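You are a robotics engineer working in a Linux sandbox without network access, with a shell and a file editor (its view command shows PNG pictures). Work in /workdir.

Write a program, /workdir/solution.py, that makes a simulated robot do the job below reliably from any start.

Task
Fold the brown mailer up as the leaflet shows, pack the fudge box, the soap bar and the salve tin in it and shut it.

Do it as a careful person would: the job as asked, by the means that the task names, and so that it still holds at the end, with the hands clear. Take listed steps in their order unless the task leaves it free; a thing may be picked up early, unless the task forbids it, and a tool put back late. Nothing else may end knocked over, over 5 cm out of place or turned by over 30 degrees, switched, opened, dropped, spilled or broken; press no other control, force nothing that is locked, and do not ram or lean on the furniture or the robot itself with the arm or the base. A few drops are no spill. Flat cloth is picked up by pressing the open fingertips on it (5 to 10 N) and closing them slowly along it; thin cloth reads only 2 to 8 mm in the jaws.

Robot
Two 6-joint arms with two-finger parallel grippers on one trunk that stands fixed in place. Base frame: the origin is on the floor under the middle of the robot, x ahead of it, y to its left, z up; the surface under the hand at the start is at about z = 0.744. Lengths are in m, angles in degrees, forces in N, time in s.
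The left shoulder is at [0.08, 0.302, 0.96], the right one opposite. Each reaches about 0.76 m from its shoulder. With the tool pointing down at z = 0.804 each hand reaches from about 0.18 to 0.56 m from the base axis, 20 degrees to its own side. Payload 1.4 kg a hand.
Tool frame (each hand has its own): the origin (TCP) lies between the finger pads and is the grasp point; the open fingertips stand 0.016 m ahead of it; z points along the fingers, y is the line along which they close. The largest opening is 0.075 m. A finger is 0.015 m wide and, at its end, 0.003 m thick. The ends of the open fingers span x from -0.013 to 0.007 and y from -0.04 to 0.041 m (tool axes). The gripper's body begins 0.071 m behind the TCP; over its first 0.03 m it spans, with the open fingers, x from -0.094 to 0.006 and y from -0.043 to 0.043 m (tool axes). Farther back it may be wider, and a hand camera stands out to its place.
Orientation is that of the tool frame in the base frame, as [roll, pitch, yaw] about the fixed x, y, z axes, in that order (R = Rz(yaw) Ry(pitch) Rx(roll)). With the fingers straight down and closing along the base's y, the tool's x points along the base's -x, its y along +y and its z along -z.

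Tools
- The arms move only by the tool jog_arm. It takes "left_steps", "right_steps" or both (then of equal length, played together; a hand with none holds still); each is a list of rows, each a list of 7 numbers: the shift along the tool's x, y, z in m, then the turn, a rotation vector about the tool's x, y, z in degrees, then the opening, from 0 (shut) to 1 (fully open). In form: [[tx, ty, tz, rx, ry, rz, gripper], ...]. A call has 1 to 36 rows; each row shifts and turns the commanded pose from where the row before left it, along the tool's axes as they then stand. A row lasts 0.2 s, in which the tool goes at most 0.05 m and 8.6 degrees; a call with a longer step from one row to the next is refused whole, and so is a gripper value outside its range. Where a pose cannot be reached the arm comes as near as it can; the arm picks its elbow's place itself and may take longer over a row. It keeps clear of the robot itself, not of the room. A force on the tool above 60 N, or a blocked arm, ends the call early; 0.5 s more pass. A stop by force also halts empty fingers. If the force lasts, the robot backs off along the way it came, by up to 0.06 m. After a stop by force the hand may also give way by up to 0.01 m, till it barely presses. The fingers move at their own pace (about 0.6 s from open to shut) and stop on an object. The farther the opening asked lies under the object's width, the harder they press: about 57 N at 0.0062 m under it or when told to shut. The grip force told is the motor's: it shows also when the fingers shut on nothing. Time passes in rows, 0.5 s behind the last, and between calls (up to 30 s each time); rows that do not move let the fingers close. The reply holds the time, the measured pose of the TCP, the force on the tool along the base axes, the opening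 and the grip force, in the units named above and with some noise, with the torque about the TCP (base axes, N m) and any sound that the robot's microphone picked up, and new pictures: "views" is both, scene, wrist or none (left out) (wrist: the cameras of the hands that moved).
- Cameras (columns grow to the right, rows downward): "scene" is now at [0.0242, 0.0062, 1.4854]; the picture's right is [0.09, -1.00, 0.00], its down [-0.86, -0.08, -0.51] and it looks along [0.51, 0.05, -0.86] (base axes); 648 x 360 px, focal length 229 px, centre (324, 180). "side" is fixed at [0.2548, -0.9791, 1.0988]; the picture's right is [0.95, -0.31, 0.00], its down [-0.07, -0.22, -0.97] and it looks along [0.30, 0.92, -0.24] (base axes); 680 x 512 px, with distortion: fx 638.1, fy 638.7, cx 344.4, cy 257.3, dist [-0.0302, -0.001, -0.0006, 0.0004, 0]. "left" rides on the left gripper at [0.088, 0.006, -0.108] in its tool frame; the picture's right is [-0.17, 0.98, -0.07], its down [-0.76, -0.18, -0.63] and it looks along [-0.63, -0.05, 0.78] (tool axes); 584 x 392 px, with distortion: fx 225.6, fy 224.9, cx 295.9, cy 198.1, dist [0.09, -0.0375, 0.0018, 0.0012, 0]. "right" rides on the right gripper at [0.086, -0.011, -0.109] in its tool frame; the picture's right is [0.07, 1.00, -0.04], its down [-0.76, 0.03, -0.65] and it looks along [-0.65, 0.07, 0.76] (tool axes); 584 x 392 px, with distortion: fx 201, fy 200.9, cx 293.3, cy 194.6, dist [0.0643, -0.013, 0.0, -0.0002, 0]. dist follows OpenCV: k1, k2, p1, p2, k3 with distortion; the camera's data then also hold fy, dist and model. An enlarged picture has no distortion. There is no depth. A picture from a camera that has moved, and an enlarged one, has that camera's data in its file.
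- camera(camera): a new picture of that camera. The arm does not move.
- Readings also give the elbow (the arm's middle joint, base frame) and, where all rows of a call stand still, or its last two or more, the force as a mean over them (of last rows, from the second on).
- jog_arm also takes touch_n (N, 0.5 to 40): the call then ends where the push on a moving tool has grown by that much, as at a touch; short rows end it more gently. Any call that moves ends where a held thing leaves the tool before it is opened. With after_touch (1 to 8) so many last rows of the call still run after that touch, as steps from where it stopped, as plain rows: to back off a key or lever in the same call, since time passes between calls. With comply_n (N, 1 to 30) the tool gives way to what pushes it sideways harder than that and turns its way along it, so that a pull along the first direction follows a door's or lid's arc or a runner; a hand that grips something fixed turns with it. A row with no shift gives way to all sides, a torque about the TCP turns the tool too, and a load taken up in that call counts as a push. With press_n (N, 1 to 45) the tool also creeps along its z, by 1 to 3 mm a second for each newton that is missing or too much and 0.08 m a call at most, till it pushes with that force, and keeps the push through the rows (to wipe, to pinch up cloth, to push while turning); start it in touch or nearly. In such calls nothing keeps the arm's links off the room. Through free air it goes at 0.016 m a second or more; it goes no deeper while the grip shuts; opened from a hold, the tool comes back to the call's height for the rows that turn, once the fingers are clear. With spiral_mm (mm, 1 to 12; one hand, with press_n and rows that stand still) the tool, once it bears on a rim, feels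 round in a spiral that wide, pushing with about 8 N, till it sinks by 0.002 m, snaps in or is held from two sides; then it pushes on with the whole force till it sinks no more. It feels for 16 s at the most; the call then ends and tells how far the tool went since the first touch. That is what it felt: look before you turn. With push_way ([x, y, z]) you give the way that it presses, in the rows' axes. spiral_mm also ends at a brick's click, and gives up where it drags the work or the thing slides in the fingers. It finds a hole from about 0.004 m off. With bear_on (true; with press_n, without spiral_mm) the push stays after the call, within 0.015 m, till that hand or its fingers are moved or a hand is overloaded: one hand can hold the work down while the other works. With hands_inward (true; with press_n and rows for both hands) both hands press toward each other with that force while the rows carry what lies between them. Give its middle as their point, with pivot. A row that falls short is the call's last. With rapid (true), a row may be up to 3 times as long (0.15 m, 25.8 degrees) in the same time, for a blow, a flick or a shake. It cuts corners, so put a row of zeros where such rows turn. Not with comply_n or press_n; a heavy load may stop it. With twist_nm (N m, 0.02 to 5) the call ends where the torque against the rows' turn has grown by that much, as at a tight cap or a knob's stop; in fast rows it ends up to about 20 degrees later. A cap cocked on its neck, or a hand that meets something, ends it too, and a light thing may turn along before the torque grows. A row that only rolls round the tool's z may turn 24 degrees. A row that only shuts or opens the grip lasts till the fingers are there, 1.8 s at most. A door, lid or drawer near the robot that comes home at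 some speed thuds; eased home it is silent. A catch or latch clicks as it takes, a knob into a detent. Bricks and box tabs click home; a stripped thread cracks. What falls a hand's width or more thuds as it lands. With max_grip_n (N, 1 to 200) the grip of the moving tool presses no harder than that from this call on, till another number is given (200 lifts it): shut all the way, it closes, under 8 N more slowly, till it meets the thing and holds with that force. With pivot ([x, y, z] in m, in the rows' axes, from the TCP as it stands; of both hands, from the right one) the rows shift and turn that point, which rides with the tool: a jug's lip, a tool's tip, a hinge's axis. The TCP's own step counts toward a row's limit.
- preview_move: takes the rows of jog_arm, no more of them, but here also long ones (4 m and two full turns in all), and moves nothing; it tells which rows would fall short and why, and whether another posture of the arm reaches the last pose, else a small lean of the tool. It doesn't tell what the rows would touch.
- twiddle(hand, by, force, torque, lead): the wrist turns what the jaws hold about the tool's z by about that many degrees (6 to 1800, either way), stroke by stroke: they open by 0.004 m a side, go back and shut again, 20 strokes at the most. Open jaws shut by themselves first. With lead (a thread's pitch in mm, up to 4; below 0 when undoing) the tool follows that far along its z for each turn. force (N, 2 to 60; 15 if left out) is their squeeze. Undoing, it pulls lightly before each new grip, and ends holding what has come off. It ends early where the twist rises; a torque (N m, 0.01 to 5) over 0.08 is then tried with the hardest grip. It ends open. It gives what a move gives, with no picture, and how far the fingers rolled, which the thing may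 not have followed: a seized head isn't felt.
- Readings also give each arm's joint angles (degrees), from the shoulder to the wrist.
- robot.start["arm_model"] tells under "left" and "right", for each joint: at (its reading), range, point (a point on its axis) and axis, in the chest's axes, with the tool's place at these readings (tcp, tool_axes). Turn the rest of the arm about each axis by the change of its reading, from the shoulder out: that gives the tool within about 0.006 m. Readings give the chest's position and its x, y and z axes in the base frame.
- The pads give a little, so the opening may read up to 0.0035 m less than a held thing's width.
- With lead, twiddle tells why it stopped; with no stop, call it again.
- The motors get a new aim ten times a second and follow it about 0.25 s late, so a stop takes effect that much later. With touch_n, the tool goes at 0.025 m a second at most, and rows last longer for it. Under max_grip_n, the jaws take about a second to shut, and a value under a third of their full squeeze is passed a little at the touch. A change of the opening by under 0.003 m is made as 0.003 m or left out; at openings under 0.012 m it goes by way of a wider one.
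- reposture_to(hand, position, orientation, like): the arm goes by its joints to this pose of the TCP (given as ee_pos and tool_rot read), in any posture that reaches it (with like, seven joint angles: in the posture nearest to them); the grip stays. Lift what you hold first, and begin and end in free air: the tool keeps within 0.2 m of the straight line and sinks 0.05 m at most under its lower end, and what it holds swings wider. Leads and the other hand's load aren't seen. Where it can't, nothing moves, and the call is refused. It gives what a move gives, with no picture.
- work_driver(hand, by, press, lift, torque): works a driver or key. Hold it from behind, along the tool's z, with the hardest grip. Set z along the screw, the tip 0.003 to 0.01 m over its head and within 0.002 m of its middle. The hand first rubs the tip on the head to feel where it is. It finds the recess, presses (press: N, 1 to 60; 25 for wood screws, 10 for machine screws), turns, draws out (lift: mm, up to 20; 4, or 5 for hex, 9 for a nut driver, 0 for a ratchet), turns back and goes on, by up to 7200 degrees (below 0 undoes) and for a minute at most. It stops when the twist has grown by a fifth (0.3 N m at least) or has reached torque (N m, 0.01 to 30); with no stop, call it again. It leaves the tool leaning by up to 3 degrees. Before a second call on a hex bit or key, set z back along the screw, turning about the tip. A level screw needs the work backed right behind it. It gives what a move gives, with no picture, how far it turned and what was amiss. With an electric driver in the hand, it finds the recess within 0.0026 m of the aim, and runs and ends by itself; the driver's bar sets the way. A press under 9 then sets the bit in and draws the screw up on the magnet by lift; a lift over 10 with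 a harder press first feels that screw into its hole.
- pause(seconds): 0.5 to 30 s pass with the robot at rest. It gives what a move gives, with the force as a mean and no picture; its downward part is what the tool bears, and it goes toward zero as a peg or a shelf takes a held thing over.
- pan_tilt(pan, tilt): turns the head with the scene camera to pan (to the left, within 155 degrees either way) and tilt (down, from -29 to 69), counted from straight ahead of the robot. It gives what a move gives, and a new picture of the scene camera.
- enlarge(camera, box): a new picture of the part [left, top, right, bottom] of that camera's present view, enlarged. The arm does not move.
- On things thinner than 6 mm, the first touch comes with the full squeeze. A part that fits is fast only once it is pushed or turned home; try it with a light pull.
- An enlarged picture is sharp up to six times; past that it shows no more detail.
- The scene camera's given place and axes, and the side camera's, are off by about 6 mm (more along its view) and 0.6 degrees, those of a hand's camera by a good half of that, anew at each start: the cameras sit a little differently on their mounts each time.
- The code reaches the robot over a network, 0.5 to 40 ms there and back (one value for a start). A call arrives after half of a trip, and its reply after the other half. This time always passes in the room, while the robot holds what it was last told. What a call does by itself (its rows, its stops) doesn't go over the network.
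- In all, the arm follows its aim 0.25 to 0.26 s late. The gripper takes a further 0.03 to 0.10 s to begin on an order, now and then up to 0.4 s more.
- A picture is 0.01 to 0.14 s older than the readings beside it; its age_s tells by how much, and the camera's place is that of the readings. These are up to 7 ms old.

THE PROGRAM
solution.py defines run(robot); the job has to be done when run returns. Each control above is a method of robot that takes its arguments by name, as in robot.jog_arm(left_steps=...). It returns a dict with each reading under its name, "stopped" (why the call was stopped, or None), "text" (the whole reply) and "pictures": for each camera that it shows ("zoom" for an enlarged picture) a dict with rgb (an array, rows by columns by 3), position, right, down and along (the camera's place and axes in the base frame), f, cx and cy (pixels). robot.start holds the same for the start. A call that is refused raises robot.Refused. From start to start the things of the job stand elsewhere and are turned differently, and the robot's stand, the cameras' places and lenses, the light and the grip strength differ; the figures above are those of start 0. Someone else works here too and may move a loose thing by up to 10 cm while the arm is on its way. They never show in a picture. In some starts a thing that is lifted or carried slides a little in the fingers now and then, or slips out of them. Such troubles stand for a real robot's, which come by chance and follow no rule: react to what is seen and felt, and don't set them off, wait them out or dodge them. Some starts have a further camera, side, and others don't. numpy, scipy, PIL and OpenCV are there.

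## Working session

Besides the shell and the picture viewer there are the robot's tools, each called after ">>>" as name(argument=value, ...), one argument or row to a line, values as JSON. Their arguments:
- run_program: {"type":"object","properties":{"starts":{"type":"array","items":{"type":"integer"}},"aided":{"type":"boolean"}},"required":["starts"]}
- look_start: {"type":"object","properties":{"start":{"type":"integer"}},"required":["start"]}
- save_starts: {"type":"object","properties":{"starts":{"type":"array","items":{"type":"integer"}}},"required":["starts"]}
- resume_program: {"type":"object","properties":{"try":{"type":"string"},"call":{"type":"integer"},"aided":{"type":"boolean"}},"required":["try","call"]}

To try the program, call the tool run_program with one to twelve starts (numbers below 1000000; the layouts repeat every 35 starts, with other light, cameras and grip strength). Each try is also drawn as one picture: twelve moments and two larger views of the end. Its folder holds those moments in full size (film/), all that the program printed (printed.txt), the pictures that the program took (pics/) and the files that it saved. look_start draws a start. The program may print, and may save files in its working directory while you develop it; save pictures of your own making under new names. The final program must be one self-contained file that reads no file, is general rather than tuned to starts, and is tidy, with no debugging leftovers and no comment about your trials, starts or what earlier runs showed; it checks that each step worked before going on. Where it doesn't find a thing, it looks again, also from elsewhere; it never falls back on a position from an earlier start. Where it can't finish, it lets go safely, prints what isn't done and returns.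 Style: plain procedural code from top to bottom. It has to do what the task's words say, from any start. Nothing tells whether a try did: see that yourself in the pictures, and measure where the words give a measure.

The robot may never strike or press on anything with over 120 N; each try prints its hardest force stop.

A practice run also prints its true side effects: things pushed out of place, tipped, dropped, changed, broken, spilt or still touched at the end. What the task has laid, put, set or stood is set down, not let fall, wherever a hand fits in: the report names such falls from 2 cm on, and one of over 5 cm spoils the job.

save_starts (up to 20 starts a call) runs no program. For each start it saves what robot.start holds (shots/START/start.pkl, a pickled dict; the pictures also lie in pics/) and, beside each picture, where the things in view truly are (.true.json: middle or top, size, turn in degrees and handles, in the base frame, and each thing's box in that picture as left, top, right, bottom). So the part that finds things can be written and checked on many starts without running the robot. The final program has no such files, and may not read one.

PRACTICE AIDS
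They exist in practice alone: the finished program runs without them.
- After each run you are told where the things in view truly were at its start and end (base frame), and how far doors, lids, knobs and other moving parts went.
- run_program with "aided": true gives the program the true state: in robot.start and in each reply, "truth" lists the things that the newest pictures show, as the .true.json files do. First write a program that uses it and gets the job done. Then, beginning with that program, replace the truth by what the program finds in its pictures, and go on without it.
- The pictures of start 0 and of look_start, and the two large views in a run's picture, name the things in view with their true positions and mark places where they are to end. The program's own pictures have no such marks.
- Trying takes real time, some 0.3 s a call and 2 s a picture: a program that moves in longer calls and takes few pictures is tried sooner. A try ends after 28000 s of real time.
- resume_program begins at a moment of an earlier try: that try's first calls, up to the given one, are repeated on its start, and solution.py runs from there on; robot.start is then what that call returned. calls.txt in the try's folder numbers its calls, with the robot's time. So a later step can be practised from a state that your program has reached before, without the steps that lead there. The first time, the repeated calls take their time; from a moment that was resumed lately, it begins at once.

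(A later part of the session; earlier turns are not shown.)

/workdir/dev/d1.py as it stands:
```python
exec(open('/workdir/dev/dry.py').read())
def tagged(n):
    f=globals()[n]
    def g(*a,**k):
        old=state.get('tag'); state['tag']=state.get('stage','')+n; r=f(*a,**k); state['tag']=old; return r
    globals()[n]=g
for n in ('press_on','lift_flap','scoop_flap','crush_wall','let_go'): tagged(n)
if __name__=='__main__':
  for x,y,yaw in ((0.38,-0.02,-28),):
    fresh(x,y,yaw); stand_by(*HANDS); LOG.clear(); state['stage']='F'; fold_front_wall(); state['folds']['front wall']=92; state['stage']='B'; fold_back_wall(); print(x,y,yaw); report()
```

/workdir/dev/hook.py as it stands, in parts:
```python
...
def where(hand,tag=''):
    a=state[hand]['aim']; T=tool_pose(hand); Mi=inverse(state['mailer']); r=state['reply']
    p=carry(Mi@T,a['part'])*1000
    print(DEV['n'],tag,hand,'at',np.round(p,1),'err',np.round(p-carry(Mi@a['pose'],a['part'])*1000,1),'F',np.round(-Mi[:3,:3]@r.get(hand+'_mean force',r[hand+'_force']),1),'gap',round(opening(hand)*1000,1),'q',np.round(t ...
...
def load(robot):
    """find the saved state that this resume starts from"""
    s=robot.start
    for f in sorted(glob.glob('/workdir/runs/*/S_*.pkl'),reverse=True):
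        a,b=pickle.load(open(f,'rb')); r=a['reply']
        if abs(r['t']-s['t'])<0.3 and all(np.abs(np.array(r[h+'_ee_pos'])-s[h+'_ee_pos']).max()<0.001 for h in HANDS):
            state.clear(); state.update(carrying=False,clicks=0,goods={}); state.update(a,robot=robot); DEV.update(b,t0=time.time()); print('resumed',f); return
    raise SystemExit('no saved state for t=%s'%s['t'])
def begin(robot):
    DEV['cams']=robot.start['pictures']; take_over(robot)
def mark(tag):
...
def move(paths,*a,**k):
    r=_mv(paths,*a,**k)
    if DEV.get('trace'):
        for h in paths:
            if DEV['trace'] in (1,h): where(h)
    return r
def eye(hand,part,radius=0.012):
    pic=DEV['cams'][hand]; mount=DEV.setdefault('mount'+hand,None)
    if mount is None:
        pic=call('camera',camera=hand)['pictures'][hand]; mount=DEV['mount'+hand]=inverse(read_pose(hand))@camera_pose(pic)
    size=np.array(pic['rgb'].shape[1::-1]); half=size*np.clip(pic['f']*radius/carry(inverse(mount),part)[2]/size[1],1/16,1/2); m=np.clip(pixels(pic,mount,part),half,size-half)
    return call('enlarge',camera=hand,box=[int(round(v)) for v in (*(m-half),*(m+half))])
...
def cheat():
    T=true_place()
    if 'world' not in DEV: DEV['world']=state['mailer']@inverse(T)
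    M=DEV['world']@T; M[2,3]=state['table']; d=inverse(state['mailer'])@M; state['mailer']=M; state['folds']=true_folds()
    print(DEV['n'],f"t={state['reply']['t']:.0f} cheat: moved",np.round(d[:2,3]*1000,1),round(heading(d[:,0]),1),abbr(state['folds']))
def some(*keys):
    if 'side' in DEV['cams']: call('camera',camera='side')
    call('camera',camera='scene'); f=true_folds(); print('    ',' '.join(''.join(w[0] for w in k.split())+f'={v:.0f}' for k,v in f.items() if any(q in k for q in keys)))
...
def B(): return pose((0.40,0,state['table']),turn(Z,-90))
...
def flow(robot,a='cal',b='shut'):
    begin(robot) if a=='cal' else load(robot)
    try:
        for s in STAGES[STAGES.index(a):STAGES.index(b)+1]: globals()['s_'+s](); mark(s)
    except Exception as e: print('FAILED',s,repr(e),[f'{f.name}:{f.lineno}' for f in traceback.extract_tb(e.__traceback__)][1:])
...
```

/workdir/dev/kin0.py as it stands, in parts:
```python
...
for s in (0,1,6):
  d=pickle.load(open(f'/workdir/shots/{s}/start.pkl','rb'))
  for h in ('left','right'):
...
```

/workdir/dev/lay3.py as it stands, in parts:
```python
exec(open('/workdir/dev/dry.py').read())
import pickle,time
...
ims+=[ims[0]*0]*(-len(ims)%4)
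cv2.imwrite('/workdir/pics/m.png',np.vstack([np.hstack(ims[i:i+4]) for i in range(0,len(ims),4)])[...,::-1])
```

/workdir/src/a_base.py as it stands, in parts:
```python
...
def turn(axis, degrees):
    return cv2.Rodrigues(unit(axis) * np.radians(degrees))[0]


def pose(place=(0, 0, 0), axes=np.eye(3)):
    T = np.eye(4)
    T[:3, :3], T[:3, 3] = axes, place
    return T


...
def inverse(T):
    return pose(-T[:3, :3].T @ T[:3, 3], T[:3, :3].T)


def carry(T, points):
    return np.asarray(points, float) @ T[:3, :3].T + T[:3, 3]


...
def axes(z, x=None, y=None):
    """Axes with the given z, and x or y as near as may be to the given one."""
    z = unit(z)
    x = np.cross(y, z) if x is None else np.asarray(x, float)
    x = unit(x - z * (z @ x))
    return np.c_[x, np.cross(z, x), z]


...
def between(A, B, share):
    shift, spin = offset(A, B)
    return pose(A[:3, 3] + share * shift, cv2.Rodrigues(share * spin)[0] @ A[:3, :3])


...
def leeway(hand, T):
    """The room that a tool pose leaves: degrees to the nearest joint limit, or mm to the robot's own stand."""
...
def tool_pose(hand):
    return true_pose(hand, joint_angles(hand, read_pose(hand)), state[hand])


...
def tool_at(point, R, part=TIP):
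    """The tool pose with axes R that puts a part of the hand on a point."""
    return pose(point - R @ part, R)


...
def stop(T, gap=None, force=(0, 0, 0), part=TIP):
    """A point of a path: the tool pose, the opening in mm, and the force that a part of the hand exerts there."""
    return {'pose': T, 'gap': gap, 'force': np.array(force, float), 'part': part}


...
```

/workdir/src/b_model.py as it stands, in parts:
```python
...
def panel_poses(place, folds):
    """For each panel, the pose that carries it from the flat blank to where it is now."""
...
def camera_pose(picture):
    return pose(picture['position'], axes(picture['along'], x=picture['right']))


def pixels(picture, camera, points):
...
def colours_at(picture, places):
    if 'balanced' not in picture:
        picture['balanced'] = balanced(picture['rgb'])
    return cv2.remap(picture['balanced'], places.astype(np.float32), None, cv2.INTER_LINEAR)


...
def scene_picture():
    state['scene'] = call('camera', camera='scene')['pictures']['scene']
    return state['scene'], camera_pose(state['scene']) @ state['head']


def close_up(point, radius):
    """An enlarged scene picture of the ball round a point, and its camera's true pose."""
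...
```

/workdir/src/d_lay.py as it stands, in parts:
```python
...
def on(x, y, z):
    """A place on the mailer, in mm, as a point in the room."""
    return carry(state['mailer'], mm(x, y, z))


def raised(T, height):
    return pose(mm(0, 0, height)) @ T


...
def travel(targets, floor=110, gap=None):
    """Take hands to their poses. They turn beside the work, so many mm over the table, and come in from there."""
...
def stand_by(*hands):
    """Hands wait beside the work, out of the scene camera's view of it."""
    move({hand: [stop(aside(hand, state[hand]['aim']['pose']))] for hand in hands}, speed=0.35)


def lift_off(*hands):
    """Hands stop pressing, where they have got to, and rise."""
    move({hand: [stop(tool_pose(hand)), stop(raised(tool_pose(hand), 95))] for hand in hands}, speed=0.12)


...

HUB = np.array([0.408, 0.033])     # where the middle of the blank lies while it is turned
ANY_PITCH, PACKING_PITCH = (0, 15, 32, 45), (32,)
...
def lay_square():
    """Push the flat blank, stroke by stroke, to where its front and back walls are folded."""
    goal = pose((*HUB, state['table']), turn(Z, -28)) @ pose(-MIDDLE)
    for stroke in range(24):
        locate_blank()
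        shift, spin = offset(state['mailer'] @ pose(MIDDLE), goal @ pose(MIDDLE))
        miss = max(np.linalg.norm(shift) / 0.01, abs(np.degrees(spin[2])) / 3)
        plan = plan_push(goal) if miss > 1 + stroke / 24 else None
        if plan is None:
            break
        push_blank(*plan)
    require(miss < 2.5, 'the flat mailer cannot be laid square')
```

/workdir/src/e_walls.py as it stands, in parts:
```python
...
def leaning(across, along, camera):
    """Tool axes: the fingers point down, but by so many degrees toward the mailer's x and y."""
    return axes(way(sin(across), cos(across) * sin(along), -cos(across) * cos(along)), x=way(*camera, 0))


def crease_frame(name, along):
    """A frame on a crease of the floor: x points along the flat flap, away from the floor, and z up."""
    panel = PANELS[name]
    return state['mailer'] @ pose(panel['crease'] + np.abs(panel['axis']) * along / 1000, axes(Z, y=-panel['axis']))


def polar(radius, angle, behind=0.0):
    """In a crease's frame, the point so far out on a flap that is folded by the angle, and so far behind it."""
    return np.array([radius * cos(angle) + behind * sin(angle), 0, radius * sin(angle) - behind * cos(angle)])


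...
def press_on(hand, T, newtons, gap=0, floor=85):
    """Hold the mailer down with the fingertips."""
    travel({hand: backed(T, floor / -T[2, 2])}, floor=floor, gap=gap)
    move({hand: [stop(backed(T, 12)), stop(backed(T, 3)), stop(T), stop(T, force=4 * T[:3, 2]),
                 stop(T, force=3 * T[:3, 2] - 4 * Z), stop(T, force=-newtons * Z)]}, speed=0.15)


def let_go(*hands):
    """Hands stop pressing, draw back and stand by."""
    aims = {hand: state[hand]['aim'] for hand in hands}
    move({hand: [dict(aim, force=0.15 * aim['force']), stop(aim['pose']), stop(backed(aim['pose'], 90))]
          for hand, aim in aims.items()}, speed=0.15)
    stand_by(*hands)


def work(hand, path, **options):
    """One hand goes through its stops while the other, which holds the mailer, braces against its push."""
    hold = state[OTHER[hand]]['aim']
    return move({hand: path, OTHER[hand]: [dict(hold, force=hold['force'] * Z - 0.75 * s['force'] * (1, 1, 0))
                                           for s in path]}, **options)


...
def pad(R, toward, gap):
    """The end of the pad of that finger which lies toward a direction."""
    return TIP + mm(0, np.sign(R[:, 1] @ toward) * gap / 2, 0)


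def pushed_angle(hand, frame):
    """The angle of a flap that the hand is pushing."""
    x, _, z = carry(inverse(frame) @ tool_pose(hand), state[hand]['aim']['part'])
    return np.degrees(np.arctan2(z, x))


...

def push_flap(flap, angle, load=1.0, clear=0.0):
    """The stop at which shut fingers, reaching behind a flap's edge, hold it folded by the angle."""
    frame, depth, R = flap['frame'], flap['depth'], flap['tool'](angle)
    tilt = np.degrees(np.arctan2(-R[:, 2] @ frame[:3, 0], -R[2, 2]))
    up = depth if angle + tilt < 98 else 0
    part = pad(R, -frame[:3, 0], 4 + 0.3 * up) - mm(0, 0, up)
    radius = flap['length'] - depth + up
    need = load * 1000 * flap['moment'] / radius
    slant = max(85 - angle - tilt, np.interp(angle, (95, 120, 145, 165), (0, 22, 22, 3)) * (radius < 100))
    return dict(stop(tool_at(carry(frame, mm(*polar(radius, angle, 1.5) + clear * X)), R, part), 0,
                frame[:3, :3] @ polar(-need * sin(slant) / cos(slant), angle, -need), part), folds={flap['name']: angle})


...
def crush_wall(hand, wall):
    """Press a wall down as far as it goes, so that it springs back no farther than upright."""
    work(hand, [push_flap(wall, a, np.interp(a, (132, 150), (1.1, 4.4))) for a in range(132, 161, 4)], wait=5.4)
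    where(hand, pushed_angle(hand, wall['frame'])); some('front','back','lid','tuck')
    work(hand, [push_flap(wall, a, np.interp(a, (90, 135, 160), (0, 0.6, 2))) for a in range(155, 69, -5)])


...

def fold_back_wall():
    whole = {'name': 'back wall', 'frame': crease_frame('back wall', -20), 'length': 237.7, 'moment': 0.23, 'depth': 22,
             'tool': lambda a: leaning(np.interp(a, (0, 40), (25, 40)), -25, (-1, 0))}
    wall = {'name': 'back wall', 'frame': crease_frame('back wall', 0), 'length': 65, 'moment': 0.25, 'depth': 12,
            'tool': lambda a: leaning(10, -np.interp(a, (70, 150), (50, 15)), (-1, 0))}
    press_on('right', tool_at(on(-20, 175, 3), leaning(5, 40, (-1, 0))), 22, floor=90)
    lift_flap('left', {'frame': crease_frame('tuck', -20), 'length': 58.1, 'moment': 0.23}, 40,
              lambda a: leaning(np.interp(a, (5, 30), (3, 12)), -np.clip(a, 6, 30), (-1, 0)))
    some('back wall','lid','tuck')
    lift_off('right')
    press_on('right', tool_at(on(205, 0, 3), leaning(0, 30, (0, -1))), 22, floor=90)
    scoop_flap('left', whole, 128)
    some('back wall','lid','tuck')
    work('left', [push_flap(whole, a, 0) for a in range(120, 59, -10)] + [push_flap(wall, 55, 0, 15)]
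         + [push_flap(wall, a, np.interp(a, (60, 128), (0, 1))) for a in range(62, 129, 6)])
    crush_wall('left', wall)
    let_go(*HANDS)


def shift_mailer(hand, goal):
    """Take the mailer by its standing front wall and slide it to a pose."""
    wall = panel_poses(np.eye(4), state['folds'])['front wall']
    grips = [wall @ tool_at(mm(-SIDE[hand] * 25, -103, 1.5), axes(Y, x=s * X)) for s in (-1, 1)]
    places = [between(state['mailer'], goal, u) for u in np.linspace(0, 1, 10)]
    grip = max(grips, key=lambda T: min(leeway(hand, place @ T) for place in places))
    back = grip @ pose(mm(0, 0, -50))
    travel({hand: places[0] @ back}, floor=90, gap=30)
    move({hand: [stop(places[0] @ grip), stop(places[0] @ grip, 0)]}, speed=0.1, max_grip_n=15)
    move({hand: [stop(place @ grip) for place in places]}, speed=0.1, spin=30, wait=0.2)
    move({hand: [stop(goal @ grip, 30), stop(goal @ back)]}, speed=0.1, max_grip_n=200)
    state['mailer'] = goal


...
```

```bash
cd /workdir && python3 - <<'EOF'
p='src/e_walls.py'; s=open(p).read()
old=s[s.index("def pushed_angle(hand, frame):"):s.index("def push_flap")]
new='''def pushed_to(hand, frame):
    """The angle of a flap that the hand is pushing, and how many mm from its crease."""
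    x, _, z = carry(inverse(frame) @ tool_pose(hand), state[hand]['aim']['part'])
    return np.degrees(np.arctan2(z, x)), 1000 * np.hypot(x, z)


def lift_flap(hand, flap, top, tool):
    """Start a flat flap's fold: a fingertip is pushed against its cut edge and takes it along by friction."""
    frame, length = flap['frame'], flap['length']
    need = 1000 * flap['moment'] / length
    push = 2.5 + 2 * need

    def touch(place, force=(0, 0, 0), angle=0):
        R = tool(angle)
        part = pad(R, frame[:3, 0], 75)
        return stop(tool_at(carry(frame, mm(*place)), R, part), 75, frame[:3, :3] @ force, part)

    def arc(angle, along, across, tilt):
        return touch(polar(length, angle, 1.5), polar(-along, angle, -across), tilt)

    above = touch((length + 16, 0, 50))
    travel({hand: above['pose']}, floor=50, gap=75)
    for _ in range(4):
        move({hand: [above] + [touch((length + 16, 0, z)) for z in (12, 5, 1, -3, -6)]}, speed=0.1)
        work(hand, [touch((length + 16 - 6 * f, 0, -1.5), (-f, 0, -4)) for f in (1, 2)]
             + [touch((length, 0, -1.5), (-f, 0, -5)) for f in np.linspace(3, push, 5)]
             + [arc(a, push, need * a / 9, a) for a in (0, 5)])
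        aim, reached, radius = 5, 0, pushed_to(hand, frame)[1]
        while reached < top - 5 and aim < top + 35 and radius > length - 15:
            steps = np.arange(1.25 * (top - reached), 0, -7)[::-1]
            work(hand, [arc(aim + a, push, need, reached + 0.7 * a) for a in steps], wait=0.6)
            aim, (reached, radius) = aim + steps[-1], pushed_to(hand, frame)
            where(hand, f'{aim:.0f} {reached:.0f}')
        if radius > length - 15 and reached < top + 30:
            work(hand, [arc(aim - u * (aim - 0.6 * reached), push * (1 - u), need * (1 - u), top) for u in (0.25, 0.5, 0.75, 1)]
                 + [touch(polar(length, 0.6 * reached, 1.5) + (15, 0, 0), angle=top)])
            return True
        work(hand, [stop(raised(tool_pose(hand), 40))])
    return False


'''
s=s.replace(old,new)
old=s[s.index("def fold_back_wall():"):s.index("def shift_mailer")]
new='''def fold_back_wall():
    whole = {'name': 'back wall', 'frame': crease_frame('back wall', 20), 'moment': 0.23, 'depth': 0,
             'tool': lambda a: leaning(10, -np.interp(a, (30, 128), (60, 20)), (-1, 0))}
    wall = {'name': 'back wall', 'frame': crease_frame('back wall', 20), 'length': 65, 'moment': 0.25, 'depth': 12,
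            'tool': lambda a: leaning(10, -np.interp(a, (70, 150), (50, 15)), (-1, 0))}
    press_on('right', tool_at(on(20, 150, 3), leaning(5, 40, (-1, 0))), 22, floor=90)
    lift_flap('left', {'frame': crease_frame('tuck', 0), 'length': 58.1, 'moment': 0.25}, 42,
              lambda a: leaning(0, -np.clip(a, 6, 30), (-1, 0)))
    some('back wall','lid','tuck')
    lift_off('right')
    press_on('right', tool_at(on(195, 10, 3), leaning(0, 30, (0, -1))), 22, floor=90)
    path = [push_flap({**whole, 'length': radius}, a, min(1, a / 40)) for radius, a in (
        (256, 1), (228, 1), (222, 4), (212, 9), (200, 14), (193, 20), (194, 26), (197, 32), *((199, a) for a in range(38, 129, 6)))]
    move({'left': [dict(path[0], pose=raised(path[0]['pose'], 35)), path[0]]})
    for i in range(0,len(path),4): work('left', path[i:i+4]); where('left'); some('back wall','lid','tuck')
    work('left', [push_flap({**whole, 'length': 205}, a, 0) for a in range(120, 59, -10)] + [push_flap(wall, 55, 0, 15)]
         + [push_flap(wall, a, np.interp(a, (60, 128), (0, 1))) for a in range(62, 129, 6)])
    crush_wall('left', wall)
    let_go(*HANDS)


'''
s=s.replace(old,new).replace("pushed_angle(hand, wall['frame'])","pushed_to(hand, wall['frame'])"); open(p,'w').write(s)
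EOF
sed -i 's/((0.38,-0.02,-28),)/((0.385,-0.02,-12),(0.385,-0.02,-18))/' dev/d1.py; python3 dev/d1.py
```

```text
0.385 -0.02 -12
Fpress_on left 17 leeway 37 [-10, 8, 112, 51, 72, -7] hands 298 table 21 {'floor': 7}
Flift_flap right 39 leeway 37 [-10, 8, 112, 51, 72, -7] hands 77 table 41 {'front wall': 11}
Flift_flap left 25 leeway 44 [24, 60, 95, 22, 63, 13] hands 77 table 21 {'floor': 7}
Fscoop_flap right 23 leeway 57 [12, 33, 115, 15, 59, 27] hands 70 table 34 {'front wall': 10}
Fscoop_flap left 20 leeway 44 [24, 60, 95, 22, 62, 13] hands 70 table 21 {'floor': 7}
Fcrush_wall right 55 leeway 53 [28, 45, 92, 35, 80, 41] hands 37 table 61 {}
Fcrush_wall left 55 leeway 44 [24, 60, 95, 22, 63, 13] hands 37 table 21 {'floor': 7}
Flet_go left 12 leeway 43 [-19, 34, 110, 36, 45, -1] hands 116 table 21 {'floor': 7}
Flet_go right 12 leeway 49 [9, 19, 108, 39, 62, 23] hands 171 table 81 {}
Bpress_on right 50 leeway 21 [21, 72, 41, 48, 65, -53] hands 152 table 27 {'lid': 7, 'right inner wall': 9}
Blift_flap left 37 leeway 27 [-3, 50, 78, 61, 61, -18] hands 62 table 41 {'tuck': 11}
Blift_flap right 25 leeway 52 [39, 66, 91, 18, 81, 56] hands 62 table 27 {'lid': 7}
None right 55 leeway 21 [21, 82, 46, 55, 71, -53] hands -10 table 27 {'lid': 7, 'right inner wall': 9}
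None left 52 leeway 4 [-18, 74, 50, 84, 34, -39] hands 42 table -4 {'tuck': 5}
Bcrush_wall left 55 leeway 40 [15, 44, 102, 15, 42, 16] hands 44 table 58 {}
Bcrush_wall right 55 leeway 21 [21, 82, 46, 55, 71, -53] hands 44 table 39 {'right inner wall': 9}
Blet_go left 12 leeway 37 [-20, 29, 110, 36, 39, -2] hands 86 table 58 {}
Blet_go right 12 leeway 21 [21, 72, 41, 48, 65, -53] hands 164 table 39 {'right inner wall': 9}
0.385 -0.02 -18
Fpress_on left 18 leeway 28 [13, 50, 75, 60, 45, -7] hands 293 table 21 {'floor': 7}
Flift_flap right 40 leeway 37 [-10, 8, 112, 51, 72, -7] hands 77 table 41 {'front wall': 11}
Flift_flap left 25 leeway 43 [24, 64, 87, 30, 62, 5] hands 77 table 21 {'floor': 7}
Fscoop_flap right 23 leeway 49 [8, 33, 126, 7, 63, 29] hands 70 table 34 {'front wall': 10}
Fscoop_flap left 20 leeway 43 [24, 64, 87, 30, 62, 5] hands 70 table 21 {'floor': 7}
Fcrush_wall right 55 leeway 56 [28, 43, 96, 32, 81, 46] hands 37 table 61 {}
Fcrush_wall left 55 leeway 43 [24, 64, 87, 30, 62, 5] hands 37 table 21 {'floor': 7}
Flet_go left 12 leeway 35 [15, 51, 78, 53, 45, -4] hands 116 table 21 {'floor': 7}
Flet_go right 12 leeway 51 [-15, 8, 124, 34, 63, 28] hands 171 table 81 {}
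Bpress_on right 49 leeway 33 [-13, 6, 142, -4, 69, 58] hands 151 table 27 {'lid': 7, 'right inner wall': 9}
Blift_flap left 37 leeway 16 [5, 58, 66, 72, 51, -17] hands 62 table 41 {'tuck': 11}
Blift_flap right 25 leeway 53 [38, 65, 92, 17, 83, 60] hands 62 table 27 {'lid': 7}
None right 55 leeway 35 [20, 75, 59, 45, 71, -48] hands -1 table 27 {'lid': 7, 'right inner wall': 9}
None left 52 leeway -18 [-14, 92, 21, 87, 35, -43] hands 44 table -4 {'tuck': 5}
Bcrush_wall left 55 leeway 38 [15, 49, 91, 27, 40, 8] hands 44 table 58 {}
Bcrush_wall right 55 leeway 35 [20, 75, 59, 46, 71, -48] hands 44 table 39 {'right inner wall': 9}
Blet_go left 12 leeway 37 [-6, 36, 98, 45, 39, -8] hands 86 table 58 {}
Blet_go right 12 leeway 34 [20, 66, 54, 40, 67, -48] hands 164 table 39 {'right inner wall': 9}
```

```bash
cd /workdir && python3 - <<'EOF'
p='src/e_walls.py'; s=open(p).read()
s=s.replace("""crease_frame('back wall', 20), 'moment': 0.23, 'depth': 0,
             'tool': lambda a: leaning(10, -np.interp(a, (30, 128), (60, 20)), (-1, 0))}""","""crease_frame('back wall', 0), 'moment': 0.23, 'depth': 0,
             'tool': lambda a: leaning(min(15 + a / 2, 35), -np.interp(a, (1, 10, 30, 128), (48, 58, 58, 20)), (-1, 0))}""")
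s=s.replace("crease_frame('back wall', 20), 'length'","crease_frame('back wall', 0), 'length'").replace("on(195, 10, 3)","on(203, 0, 3)")
open(p,'w').write(s)
p='src/d_lay.py'; s=open(p).read()
s=s.replace("HUB = np.array([0.408, 0.033])","HUB = np.array([0.396, 0.036])").replace("turn(Z, -28)","turn(Z, -14)"); open(p,'w').write(s)
EOF
sed -i 's/((0.385,-0.02,-12),(0.385,-0.02,-18))/((0.382,-0.022,-14),(0.392,-0.022,-11),(0.392,-0.012,-17))/' dev/d1.py; python3 dev/d1.py | grep -E "^(0|None|Bcrush|Bpress)"; cat > solution.py <<'EOF'
exec(open('/workdir/dev/hook.py').read())
def run(robot): flow(robot,'laid')
EOF
```

```text
0.382 -0.022 -14
Bpress_on right 50 leeway 27 [19, 69, 47, 45, 65, -53] hands 152 table 27 {'lid': 7, 'right inner wall': 9}
None right 55 leeway 28 [19, 79, 52, 52, 71, -53] hands 44 table 27 {'lid': 7, 'right inner wall': 9}
None left 51 leeway 26 [-10, 36, 112, 17, 28, 1] hands 73 table 12 {'tuck': 5}
Bcrush_wall left 55 leeway 39 [15, 42, 106, 15, 41, 14] hands 72 table 58 {}
Bcrush_wall right 55 leeway 28 [19, 79, 52, 52, 71, -53] hands 72 table 39 {'right inner wall': 9}
0.392 -0.022 -11
Bpress_on right 50 leeway 6 [20, 80, 26, 57, 65, -56] hands 152 table 27 {'lid': 7, 'right inner wall': 9}
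None right 55 leeway 7 [20, 89, 31, 62, 69, -56] hands 40 table 27 {'lid': 7, 'right inner wall': 9}
None left 51 leeway 26 [-11, 39, 111, 18, 28, -1] hands 73 table 12 {'tuck': 5}
Bcrush_wall left 55 leeway 40 [15, 41, 108, 11, 42, 18] hands 72 table 58 {}
Bcrush_wall right 55 leeway 7 [20, 89, 31, 62, 69, -56] hands 72 table 39 {'right inner wall': 9}
0.392 -0.012 -17
Bpress_on right 50 leeway 25 [19, 70, 45, 45, 66, -50] hands 153 table 27 {'lid': 7, 'right inner wall': 9}
None right 55 leeway 25 [19, 80, 50, 52, 71, -50] hands 52 table 27 {'lid': 7, 'right inner wall': 9}
None left 51 leeway 19 [-7, 60, 62, 69, 55, -25] hands 73 table 12 {'tuck': 5}
Bcrush_wall left 55 leeway 38 [14, 45, 97, 25, 40, 7] hands 72 table 58 {}
Bcrush_wall right 55 leeway 25 [19, 80, 50, 52, 71, -50] hands 72 table 39 {'right inner wall': 9}
```

```bash
cd /workdir && cat > dev/leaf.py <<'EOF'
exec(open('/workdir/dev/dry.py').read())
import pickle,json
ims=[]
for s in range(35):
    S=pickle.load(open(f'/workdir/shots/{s}/start.pkl','rb')); pic=S['pictures']['scene']
    d=json.load(open(glob.glob(f'/workdir/shots/{s}/pics/*scene.true.json')[0])); d=d if isinstance(d,list) else d['things']
    z=[t['centre'][2] for t in d if 'mailer' in t['name'] and 'centre' in t][0]
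    x,y=np.meshgrid(np.arange(0.95,0.3,-0.004),np.arange(0.1,-0.75,-0.004),indexing='ij')
    im=colours_at(pic,pixels(pic,camera_pose(pic),np.stack([x,y,0*x+z],-1))).clip(0,255).astype(np.uint8)
    for v in (0.4,0.5,0.6,0.7): im[int((0.95-v)/0.004),::3]=(255,0,0) if v==0.6 else (255,255,0)
    for v in (0,-0.2,-0.4,-0.6): im[::3,int((0.1-v)/0.004)]=(255,0,0) if v==-0.2 else (255,255,0)
    cv2.putText(im,str(s),(2,14),0,0.5,(255,0,255),2); ims.append(im)
ims+=[ims[0]*0]
cv2.imwrite('/workdir/pics/m.png',np.vstack([np.hstack(ims[i:i+6]) for i in range(0,36,6)])[...,::-1])
EOF
python3 dev/leaf.py
```

```text
(no output)
```

View /workdir/pics/m.png

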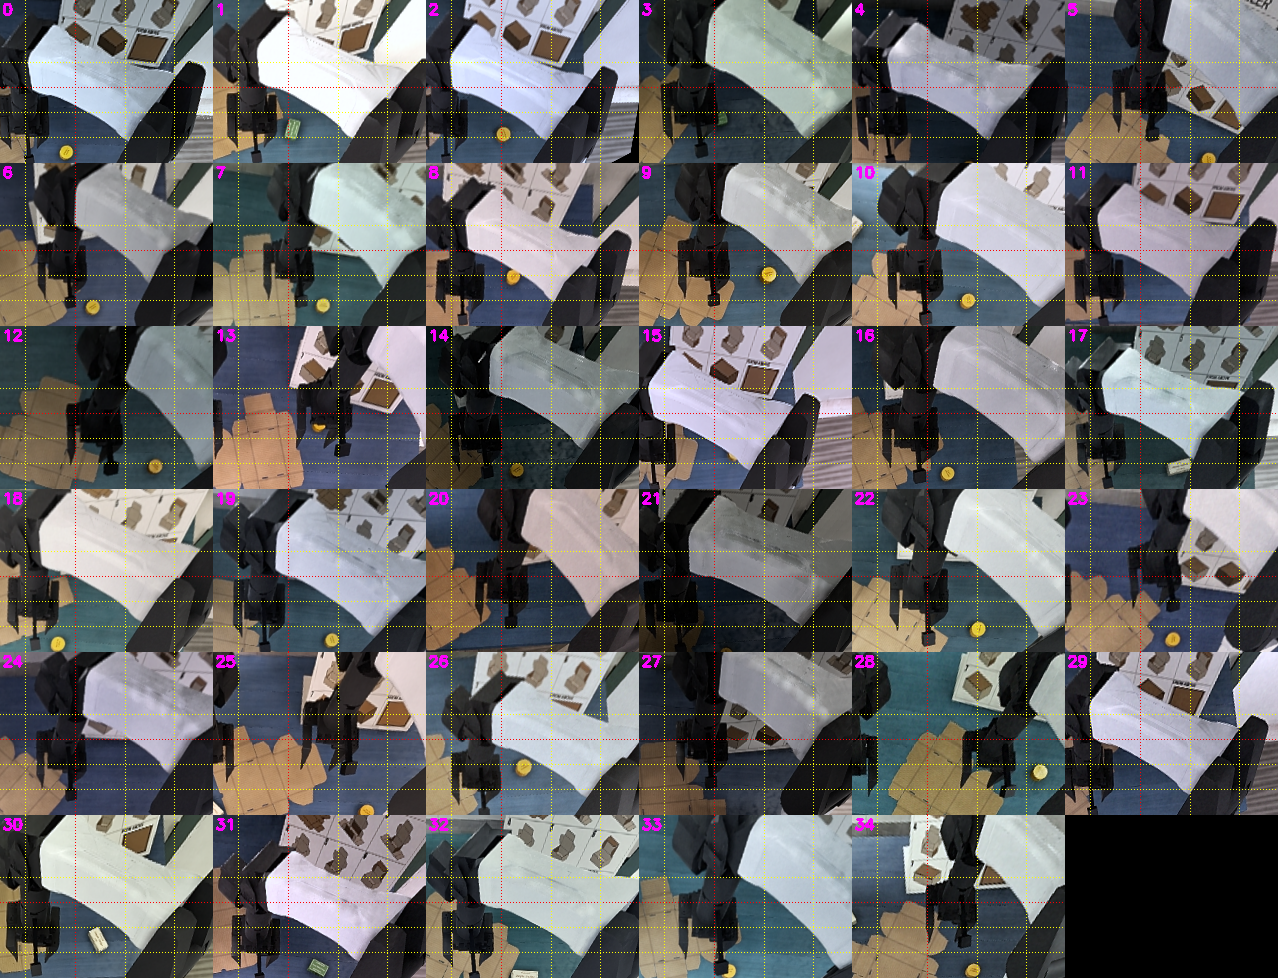

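```bash
cd /workdir && sed -i 's/on(203, 0, 3)/on(203, -15, 3)/' src/e_walls.py && sed -i '/print(np.round(1000 \* lag(hand))/d' src/d_lay.py && cat > solution.py <<'EOF'
exec(open('/workdir/dev/hook.py').read())
def run(robot): flow(robot)
EOF
```

```text
(no output)
```

>>> run_program(
  starts=[5,28],
  aided=true,
)

```text
start 5: the program ran to its end; ended at 290 s after 199 calls; force stops 0; side effects: none; picture: runs/098_start5/film.png
truly, at the start (base frame, m): brown mailer middle [0.406, -0.059, 0.741], turned 144.0 degrees; fudge box middle [0.447, 0.377, 0.75], turned 34.0 degrees; brown mailer inside top [0.404, -0.062, 0.743], turned 144.0 degrees; soap bar middle [0.28, 0.287, 0.75], turned 15.0 degrees; salve tin middle [0.315, -0.46, 0.749], turned 4.0 degrees; brown mailer right front ear middle [0.36, 0.085, 0.741], turned to -0.0 degrees (shut 90.0, open 0.0); brown mailer right wall top middle [0.271, 0.038, 0.741], turned to 0.0 degrees (shut 90.0, open 0.0); brown mailer right inner wall middle [0.242, 0.059, 0.741], turned to 0.0 degrees (shut 90.0, open 0.0); brown mailer right outer wall middle [0.3, 0.017, 0.741], turned to -0.0 degrees (shut 90.0, open 0.0); brown mailer back wall middle [0.353, -0.133, 0.741], turned to -0.0 degrees (shut 90.0, open 0.0); brown mailer right back ear middle [0.255, -0.061, 0.741], turned to 0.0 degrees (shut 90.0, open 0.0); brown mailer lid middle [0.3, -0.206, 0.741], turned to -0.0 degrees (shut 90.0, open 0.0); brown mailer right lid wing middle [0.21, -0.142, 0.741], turned to 0.0 degrees (shut 90.0, open 0.0); brown mailer front wall middle [0.459, 0.015, 0.741], turned to 0.0 degrees (shut 90.0, open 0.0); brown mailer left back ear middle [0.452, -0.203, 0.741], turned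 to 0.0 degrees (shut 90.0, open 0.0); brown mailer tuck flap middle [0.25, -0.276, 0.741], turned to -0.0 degrees (shut 90.0, open 0.0)
truly, at the end (base frame, m): brown mailer middle [0.39, -0.026, 0.741], turned -14.0 degrees; fudge box middle [0.468, 0.441, 0.75], turned 35.0 degrees; brown mailer inside top [0.391, -0.022, 0.743], turned -14.0 degrees; soap bar middle [0.309, 0.44, 0.75], turned 41.0 degrees; salve tin middle [0.315, -0.46, 0.749], turned 4.0 degrees; brown mailer tuck flap middle [0.457, 0.233, 0.741], turned to 0.0 degrees (shut 90.0, open 0.0); brown mailer left lid wing middle [0.328, 0.178, 0.741], turned to 0.2 degrees (shut 90.0, open 0.0); brown mailer lid middle [0.435, 0.15, 0.741], turned to -0.0 degrees (shut 90.0, open 0.0); brown mailer front wall middle [0.368, -0.114, 0.749], turned to 13.3 degrees (shut 90.0, open 0.0); brown mailer right front ear middle [0.486, -0.143, 0.749], turned to 0.0 degrees (shut 90.0, open 0.0); brown mailer right lid wing middle [0.543, 0.123, 0.741], turned to 0.1 degrees (shut 90.0, open 0.0); brown mailer left back ear middle [0.295, 0.091, 0.741], turned to 0.0 degrees (shut 90.0, open 0.0); brown mailer back wall middle [0.413, 0.063, 0.741], turned to 0.0 degrees (shut 90.0, open 0.0); leaflet middle [0.596, -0.443, 0.873], turned -115.0 degrees; brown mailer left front ear middle [0.251, -0.083, 0.749], turned to 0.0 degrees (shut 90.0, open 0.0); brown mailer right back ear middle [0.53, 0.031, 0.742], turned to 0.4 degrees (shut 90.0, open 0.0)
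truly, parts that move: brown mailer right front ear turns from 90 (shut) to 0 (open) degrees: -0 at the start, -0 to -0 on the way, 0 at the end; brown mailer right wall top turns from 90 (shut) to 0 (open) degrees: 0 at the start, -0.1 to 0 on the way, -0 at the end; brown mailer right inner wall turns from 90 (shut) to 0 (open) degrees: 0 at the start, 0 to 0.1 on the way, 0 at the end; brown mailer right outer wall turns from 90 (shut) to 0 (open) degrees: -0 at the start, -0 to -0 on the way, 0 at the end; brown mailer back wall turns from 90 (shut) to 0 (open) degrees: -0 at the start, -0 to -0 on the way, 0 at the end; brown mailer right back ear turns from 90 (shut) to 0 (open) degrees: 0 at the start, 0 to 0.4 on the way, 0.4 at the end; brown mailer lid turns from 90 (shut) to 0 (open) degrees: -0 at the start, -0 to -0 on the way, -0 at the end; brown mailer right lid wing turns from 90 (shut) to 0 (open) degrees: 0 at the start, 0 to 0.1 on the way, 0.1 at the end
k [395. -62.] 144.3 | left 12 rms [0.7 1.  0.6]
35 blank [395. -62.] 144.3 | right 12 rms [0.4 1.  0.4]
SAVED cal at call 37 t=72 real=79
40 t=72 see fudge box ('fudge box', array([433., 368.]), 34, array([85., 40.]), 0.6)
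43 t=73 see soap bar ('soap bar', array([269., 281.]), 16, array([71., 46.]), 0.2)
46 t=74 see salve tin ('salve tin', array([ 303., -462.]), 5, array([54., 54.]), 1.0)
47 t=78 see fudge box ('fudge box', array([436., 376.]), 34, array([86., 40.]), 0.4)
50 t=83 pick fudge box ('left', 37.4)
53 t=88 set True [456. 437.]
56 t=89 see fudge box ('fudge box', array([454., 432.]), 35, array([85., 40.]), 0.6)
57 t=93 see soap bar ('soap bar', array([269., 286.]), 16, array([72., 46.]), 0.4)
58 t=94 see soap bar ('soap bar', array([270., 287.]), -164, array([72., 46.]), 0.4)
61 t=99 pick soap bar ('left', 49.1)
64 t=104 set True [298. 438.]
67 t=106 see soap bar ('soap bar', array([297., 431.]), 41, array([71., 46.]), 1.1)
SAVED clear at call 68 t=107 real=123
70 blank [395. -62.] 144.3 | 70 t=107 push ('right', array([429., 119.]), 128.1)
80 blank [432. 114.] 128.5 | 80 t=122 push ('left', array([512.,  74.]), 89.3)
90 blank [521.  92.] 93.9 | 90 t=135 push ('right', array([447.,  54.]), 55.2)
100 blank [436.  80.] 61.5 | 100 t=149 push ('left', array([372., -17.]), 26.8)
110 blank [434.  62.] 55.1 | 110 t=164 push ('left', array([379.,  -6.]), 23.8)
119 blank [392.  17.] 38.7 | 119 t=177 push ('left', array([418., -66.]), 4.7)
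129 blank [411. -17.] 30.7 | 129 t=189 push ('left', array([425., -69.]), 9.6)
137 blank [416. -30.] 26.8 | 137 t=200 push ('right', array([388., -11.]), 14.3)
144 blank [394.  -6.] 16.9 | 144 t=210 push ('left', array([410.,  -4.]), -6.9)
152 blank [425.  -9.] -2.6 | 152 t=221 push ('right', array([386., -12.]), -14.2)
159 blank [415. -10.] -5.1 | 159 t=232 push ('right', array([386., -12.]), -13.3)
166 blank [406. -11.] -7.1 | 166 t=241 push ('left', array([385., -27.]), -13.2)
173 blank [379. -30.] -14.5 | flat 175 t=250 cheat: moved [ 0. -0.] -0.0 
SAVED laid at call 178 t=252 real=298
184 55 48 right at [  26.8 -100.4   46.9] err [-3.2 -3.1 -6.6] F [ 1.8  8.8 -1.8] gap 75.0 q [ 17.  31. 111.  23.  65.  34.]
     fw=19
190 (-176.99411741212924, 27.911754230999744) right at [ 21.9 -31.1   0. ] err [ -8.1 -19.2 -20.2] F [  0.8   5.5 -17. ] gap 0.0 q [27. 48. 94. 33. 81. 42.]
     rfe=0 bw=0 rbe=0 l=-0 fw=13 lbe=0 t=0 lfe=0
front 197 t=290 cheat: moved [ 0.2 -0. ] 0.1 fw=13
FAILED front AssertionError() ['s_front:107']

start 28: the program ran to its end; ended at 335 s after 241 calls; force stops 0; side effects: farm box front is still touched; picture: runs/098_start28/film.png
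truly, at the start (base frame, m): brown mailer middle [0.455, -0.214, 0.734], turned 149.0 degrees; fudge box middle [0.44, 0.283, 0.743], turned 81.0 degrees; brown mailer inside top [0.453, -0.218, 0.736], turned 149.0 degrees; soap bar middle [0.551, 0.169, 0.742], turned 69.0 degrees; salve tin middle [0.472, -0.636, 0.742], turned -151.0 degrees; brown mailer right lid wing middle [0.266, -0.311, 0.734], turned to 0.0 degrees (shut 90.0, open 0.0); brown mailer right back ear middle [0.305, -0.228, 0.734], turned to -0.0 degrees (shut 90.0, open 0.0); brown mailer back wall middle [0.408, -0.292, 0.734], turned to -0.0 degrees (shut 90.0, open 0.0); brown mailer lid middle [0.361, -0.369, 0.734], turned to -0.0 degrees (shut 90.0, open 0.0); brown mailer right outer wall middle [0.344, -0.146, 0.734], turned to -0.0 degrees (shut 90.0, open 0.0); brown mailer tuck flap middle [0.316, -0.443, 0.734], turned to -0.0 degrees (shut 90.0, open 0.0); brown mailer right wall top middle [0.313, -0.127, 0.734], turned to -0.0 degrees (shut 90.0, open 0.0); brown mailer right inner wall middle [0.283, -0.109, 0.734], turned to -0.0 degrees (shut 90.0, open 0.0); brown mailer left lid wing middle [0.455, -0.428, 0.734], turned to 0.0 degrees (shut 90.0, open 0.0); brown mailer left back ear middle [0.512, -0.354, 0.734], turned to 0.0 degrees (shut 90.0, open 0.0); brown mailer right front ear middle [0.399, -0.074, 0.734], turned to -0.0 degrees (shut 90.0, open 0.0)
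truly, at the end (base frame, m): brown mailer middle [0.398, 0.002, 0.734], turned -81.0 degrees; fudge box middle [0.486, 0.441, 0.743], turned 81.0 degrees; brown mailer inside top [0.402, 0.003, 0.736], turned -81.0 degrees; soap bar middle [0.367, 0.499, 0.742], turned 69.0 degrees; salve tin middle [0.472, -0.636, 0.742], turned -151.0 degrees; brown mailer right front ear middle [0.341, -0.122, 0.766], turned to -43.0 degrees (shut 90.0, open 0.0); brown mailer front wall middle [0.34, -0.007, 0.766], turned to 90.9 degrees (shut 90.0, open 0.0); brown mailer right outer wall middle [0.419, -0.127, 0.734], turned to 0.1 degrees (shut 90.0, open 0.0); brown mailer right wall top middle [0.425, -0.162, 0.734], turned to -0.2 degrees (shut 90.0, open 0.0); brown mailer right back ear middle [0.486, -0.105, 0.764], turned to -13.2 degrees (shut 90.0, open 0.0); brown mailer back wall middle [0.461, 0.013, 0.766], turned to 81.3 degrees (shut 90.0, open 0.0); brown mailer right inner wall middle [0.431, -0.197, 0.734], turned to 0.2 degrees (shut 90.0, open 0.0); brown mailer left inner wall middle [0.366, 0.202, 0.734], turned to 0.0 degrees (shut 90.0, open 0.0); brown mailer right lid wing middle [0.492, -0.095, 0.856], turned to 0.1 degrees (shut 90.0, open 0.0); brown mailer lid middle [0.475, 0.015, 0.855], turned to 0.0 degrees (shut 90.0, open 0.0); brown mailer left wall top middle [0.371, 0.167, 0.734], turned to -0.0 degrees (shut 90.0, open 0.0)
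truly, parts that move: brown mailer right lid wing turns from 90 (shut) to 0 (open) degrees: 0 at the start, 0 to 0.1 on the way, 0.1 at the end; brown mailer right back ear turns from 90 (shut) to 0 (open) degrees: -0 at the start, -31.2 to -0 on the way, -13.2 at the end; brown mailer back wall turns from 90 (shut) to 0 (open) degrees: -0 at the start, -0 to 149.2 on the way, 81.3 at the end; brown mailer lid turns from 90 (shut) to 0 (open) degrees: -0 at the start, -0 to 12 on the way, 0 at the end; brown mailer right outer wall turns from 90 (shut) to 0 (open) degrees: -0 at the start, -1.3 to 0.2 on the way, 0.1 at the end; brown mailer tuck flap turns from 90 (shut) to 0 (open) degrees: -0 at the start, -0 to 52.2 on the way, 24.1 at the end; brown mailer right wall top turns from 90 (shut) to 0 (open) degrees: -0 at the start, -0.3 to 1.4 on the way, -0.2 at the end; brown mailer right inner wall turns from 90 (shut) to 0 (open) degrees: -0 at the start, -0 to 1.9 on the way, 0.2 at the end
3 push ('left', array([388., -44.]), -7.6)
145 blank [386. -48.] -8.3 | 145 t=204 push ('right', array([386., -23.]), -13.4)
152 blank [388. -29.] -12.6 | flat 154 t=213 cheat: moved [-0. -0.] -0.0 
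SAVED laid at call 157 t=214 real=257
163 55 37 right at [  28.6 -108.9   38.5] err [ -1.4 -11.6 -15. ] F [-0.4  9.4 -1. ] gap 75.2 q [ 15.  33. 109.  24.  66.  31.]
     fw=14
169 (164.67324291979125, 51.336220120232895) right at [30.6 -9.5 15.1] err [ 0.6  2.5 -5.1] F [ -0.3   3.4 -20.5] gap 0.0 q [27. 48. 90. 33. 78. 40.]
     rbe=0 bw=0 l=0 t=-0 lbe=0 rfe=-78 fw=161 lfe=-78
front 176 t=252 cheat: moved [-0.3 -2.5] 0.1 rfe=-43 fw=94 lfe=-43
SAVED front at call 179 t=253 real=305
185 58 50 left at [ -1.4 275.4  44.9] err [-1.4  4.3 -4.8] F [ -2.  -10.7  -5.7] gap 75.2 q [  3.  47.  83.  56.  62. -11.]
     bw=-0 l=0 t=24
193  left at [  1.5 274.8  31.3] err [ 1.5  6.2 -1.9] F [-0.5 -2.   0.9] gap 0.0 q [-13.  52.  98.  33.  32. -15.]
     bw=3 l=3 t=29
196  left at [  2.  228.4 103.3] err [ 2.   1.5 -1.3] F [-2.  -3.9  4. ] gap 0.0 q [ -8.  30. 124.  -1.  32.  13.]
     bw=19 l=12 t=28
199  left at [  0.6 172.5 166.7] err [0.6 1.  1.1] F [ 0.3 -1.6  4.4] gap 0.0 q [  4.  10. 130.  -2.  47.  25.]
     bw=44 l=12 t=28
202  left at [  0.2  94.7 199.4] err [ 0.2 -0.3  2.2] F [-0.3 -2.   0.9] gap 0.0 q [ 22.   4. 125.   5.  66.  33.]
     bw=68 l=12 t=28
205  left at [  2.5  11.7 199.2] err [ 2.5 -0.6  4.2] F [ 3.5 -3.8  0. ] gap 0.0 q [ 39.  10. 115.  10.  85.  39.]
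     bw=93 l=10 t=28
208  left at [  5.3 -66.3 163.8] err [ 5.3 -4.   4.6] F [ 0.8 -1.8 -2.1] gap 0.0 q [ 52.  24. 101.  15.  98.  44.]
     bw=118 l=10 t=28
212 (160.2316443660608, 49.60986874786452) left at [-8.3 12.3 18.3] err [-8.3  2.6 -2.8] F [  0.8  -5.2 -21.7] gap 0.0 q [39. 47. 90. 30. 81. 29.]
     rbe=-31 bw=149 l=0 t=28 lbe=-31 rfe=-43 fw=94 lfe=-43
back 219 t=308 cheat: moved [ -1.  -11.8] 4.4 rbe=-13 bw=86 t=24 lbe=-13 rfe=-43 fw=94 lfe=-43
SAVED back at call 222 t=309 real=372
B 229 t=322 cheat: moved [ -1. -11.] 9.2 rbe=-13 bw=82 t=24 lbe=-13 rfe=-43 fw=93 lfe=-43
SAVED B at call 232 t=324 real=392
held 237 t=333 cheat: moved [-0.3 -1.6] -0.2 rbe=-13 bw=81 t=24 lbe=-13 rfe=-43 fw=91 lfe=-43
240 NOTE ["left hand out of reach, approached as far as the arm can: row 4 (row 4: the arm would meet the robot's body; short by 0.008 m and 1.0 degrees)"] None
FAILED ears RuntimeError('an arm was stopped on its way') ['s_ears:112', 'fold_ear:213', 'travel:27', 'move:52', 'move:265', 'require:95']
```

```bash
cd /workdir && sed -n '222,232p' runs/098_start28/calls.txt | tr '\n' ';'; ls runs/098_start28/pics | tail -22 | grep png | tr '\n' ' '; ls shots/*/pics/*side.png | cut -d/ -f2 | sort -n | tr '\n' ' '; cat > solution.py <<'EOF'
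exec(open('/workdir/dev/hook.py').read())
def run(robot):
    load(robot); hand='right'; goal=B()
    wall = panel_poses(np.eye(4), state['folds'])['front wall']
    grips = [wall @ tool_at(mm(-SIDE[hand] * 25, -103, 1.5), axes(Y, x=s * X)) for s in (-1, 1)]
    places = [between(state['mailer'], goal, u) for u in np.linspace(0, 1, 10)]
    grip = max(grips, key=lambda T: min(leeway(hand, place @ T) for place in places))
    back = grip @ pose(mm(0, 0, -50))
    def rep(): cheat(); where(hand); scene_picture(); close_up(on(0,0,60),0.3)
    travel({hand: places[0] @ back}, floor=90, gap=30); rep()
    move({hand: [stop(places[0] @ grip), stop(places[0] @ grip, 0)]}, speed=0.1, max_grip_n=15); rep()
    move({hand: [stop(place @ grip) for place in places]}, speed=0.1, spin=30, wait=0.2); state['mailer']=goal; rep()
    move({hand: [stop(goal @ grip, 30), stop(goal @ back)]}, speed=0.1, max_grip_n=200); rep()
    stand_by(hand); rep()
EOF
```

```text
222 309.0 s pause;223 312.0 s jog_arm;224 315.1 s jog_arm;225 319.6 s jog_arm;226 321.0 s jog_arm;227 322.5 s jog_arm;228 322.5 s camera;229 322.6 s camera;230 322.6 s camera;231 322.6 s enlarge;232 323.6 s pause;243_scene.png 244_scene.png 245_zoom.png 252_side.png 253_scene.png 254_scene.png 255_zoom.png 260_side.png 261_scene.png 262_scene.png 263_zoom.png 0 1 2 3 4 5 6 7 8 9 10 11 12 13 14 15 16 17 18 19 20 21 22 23 24 25 26 27 28 29 30 31 32 33 34 35 36 37 38 39 40 41 42 43 44 45 49 56 62 63 66 68 91 97 126 
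```

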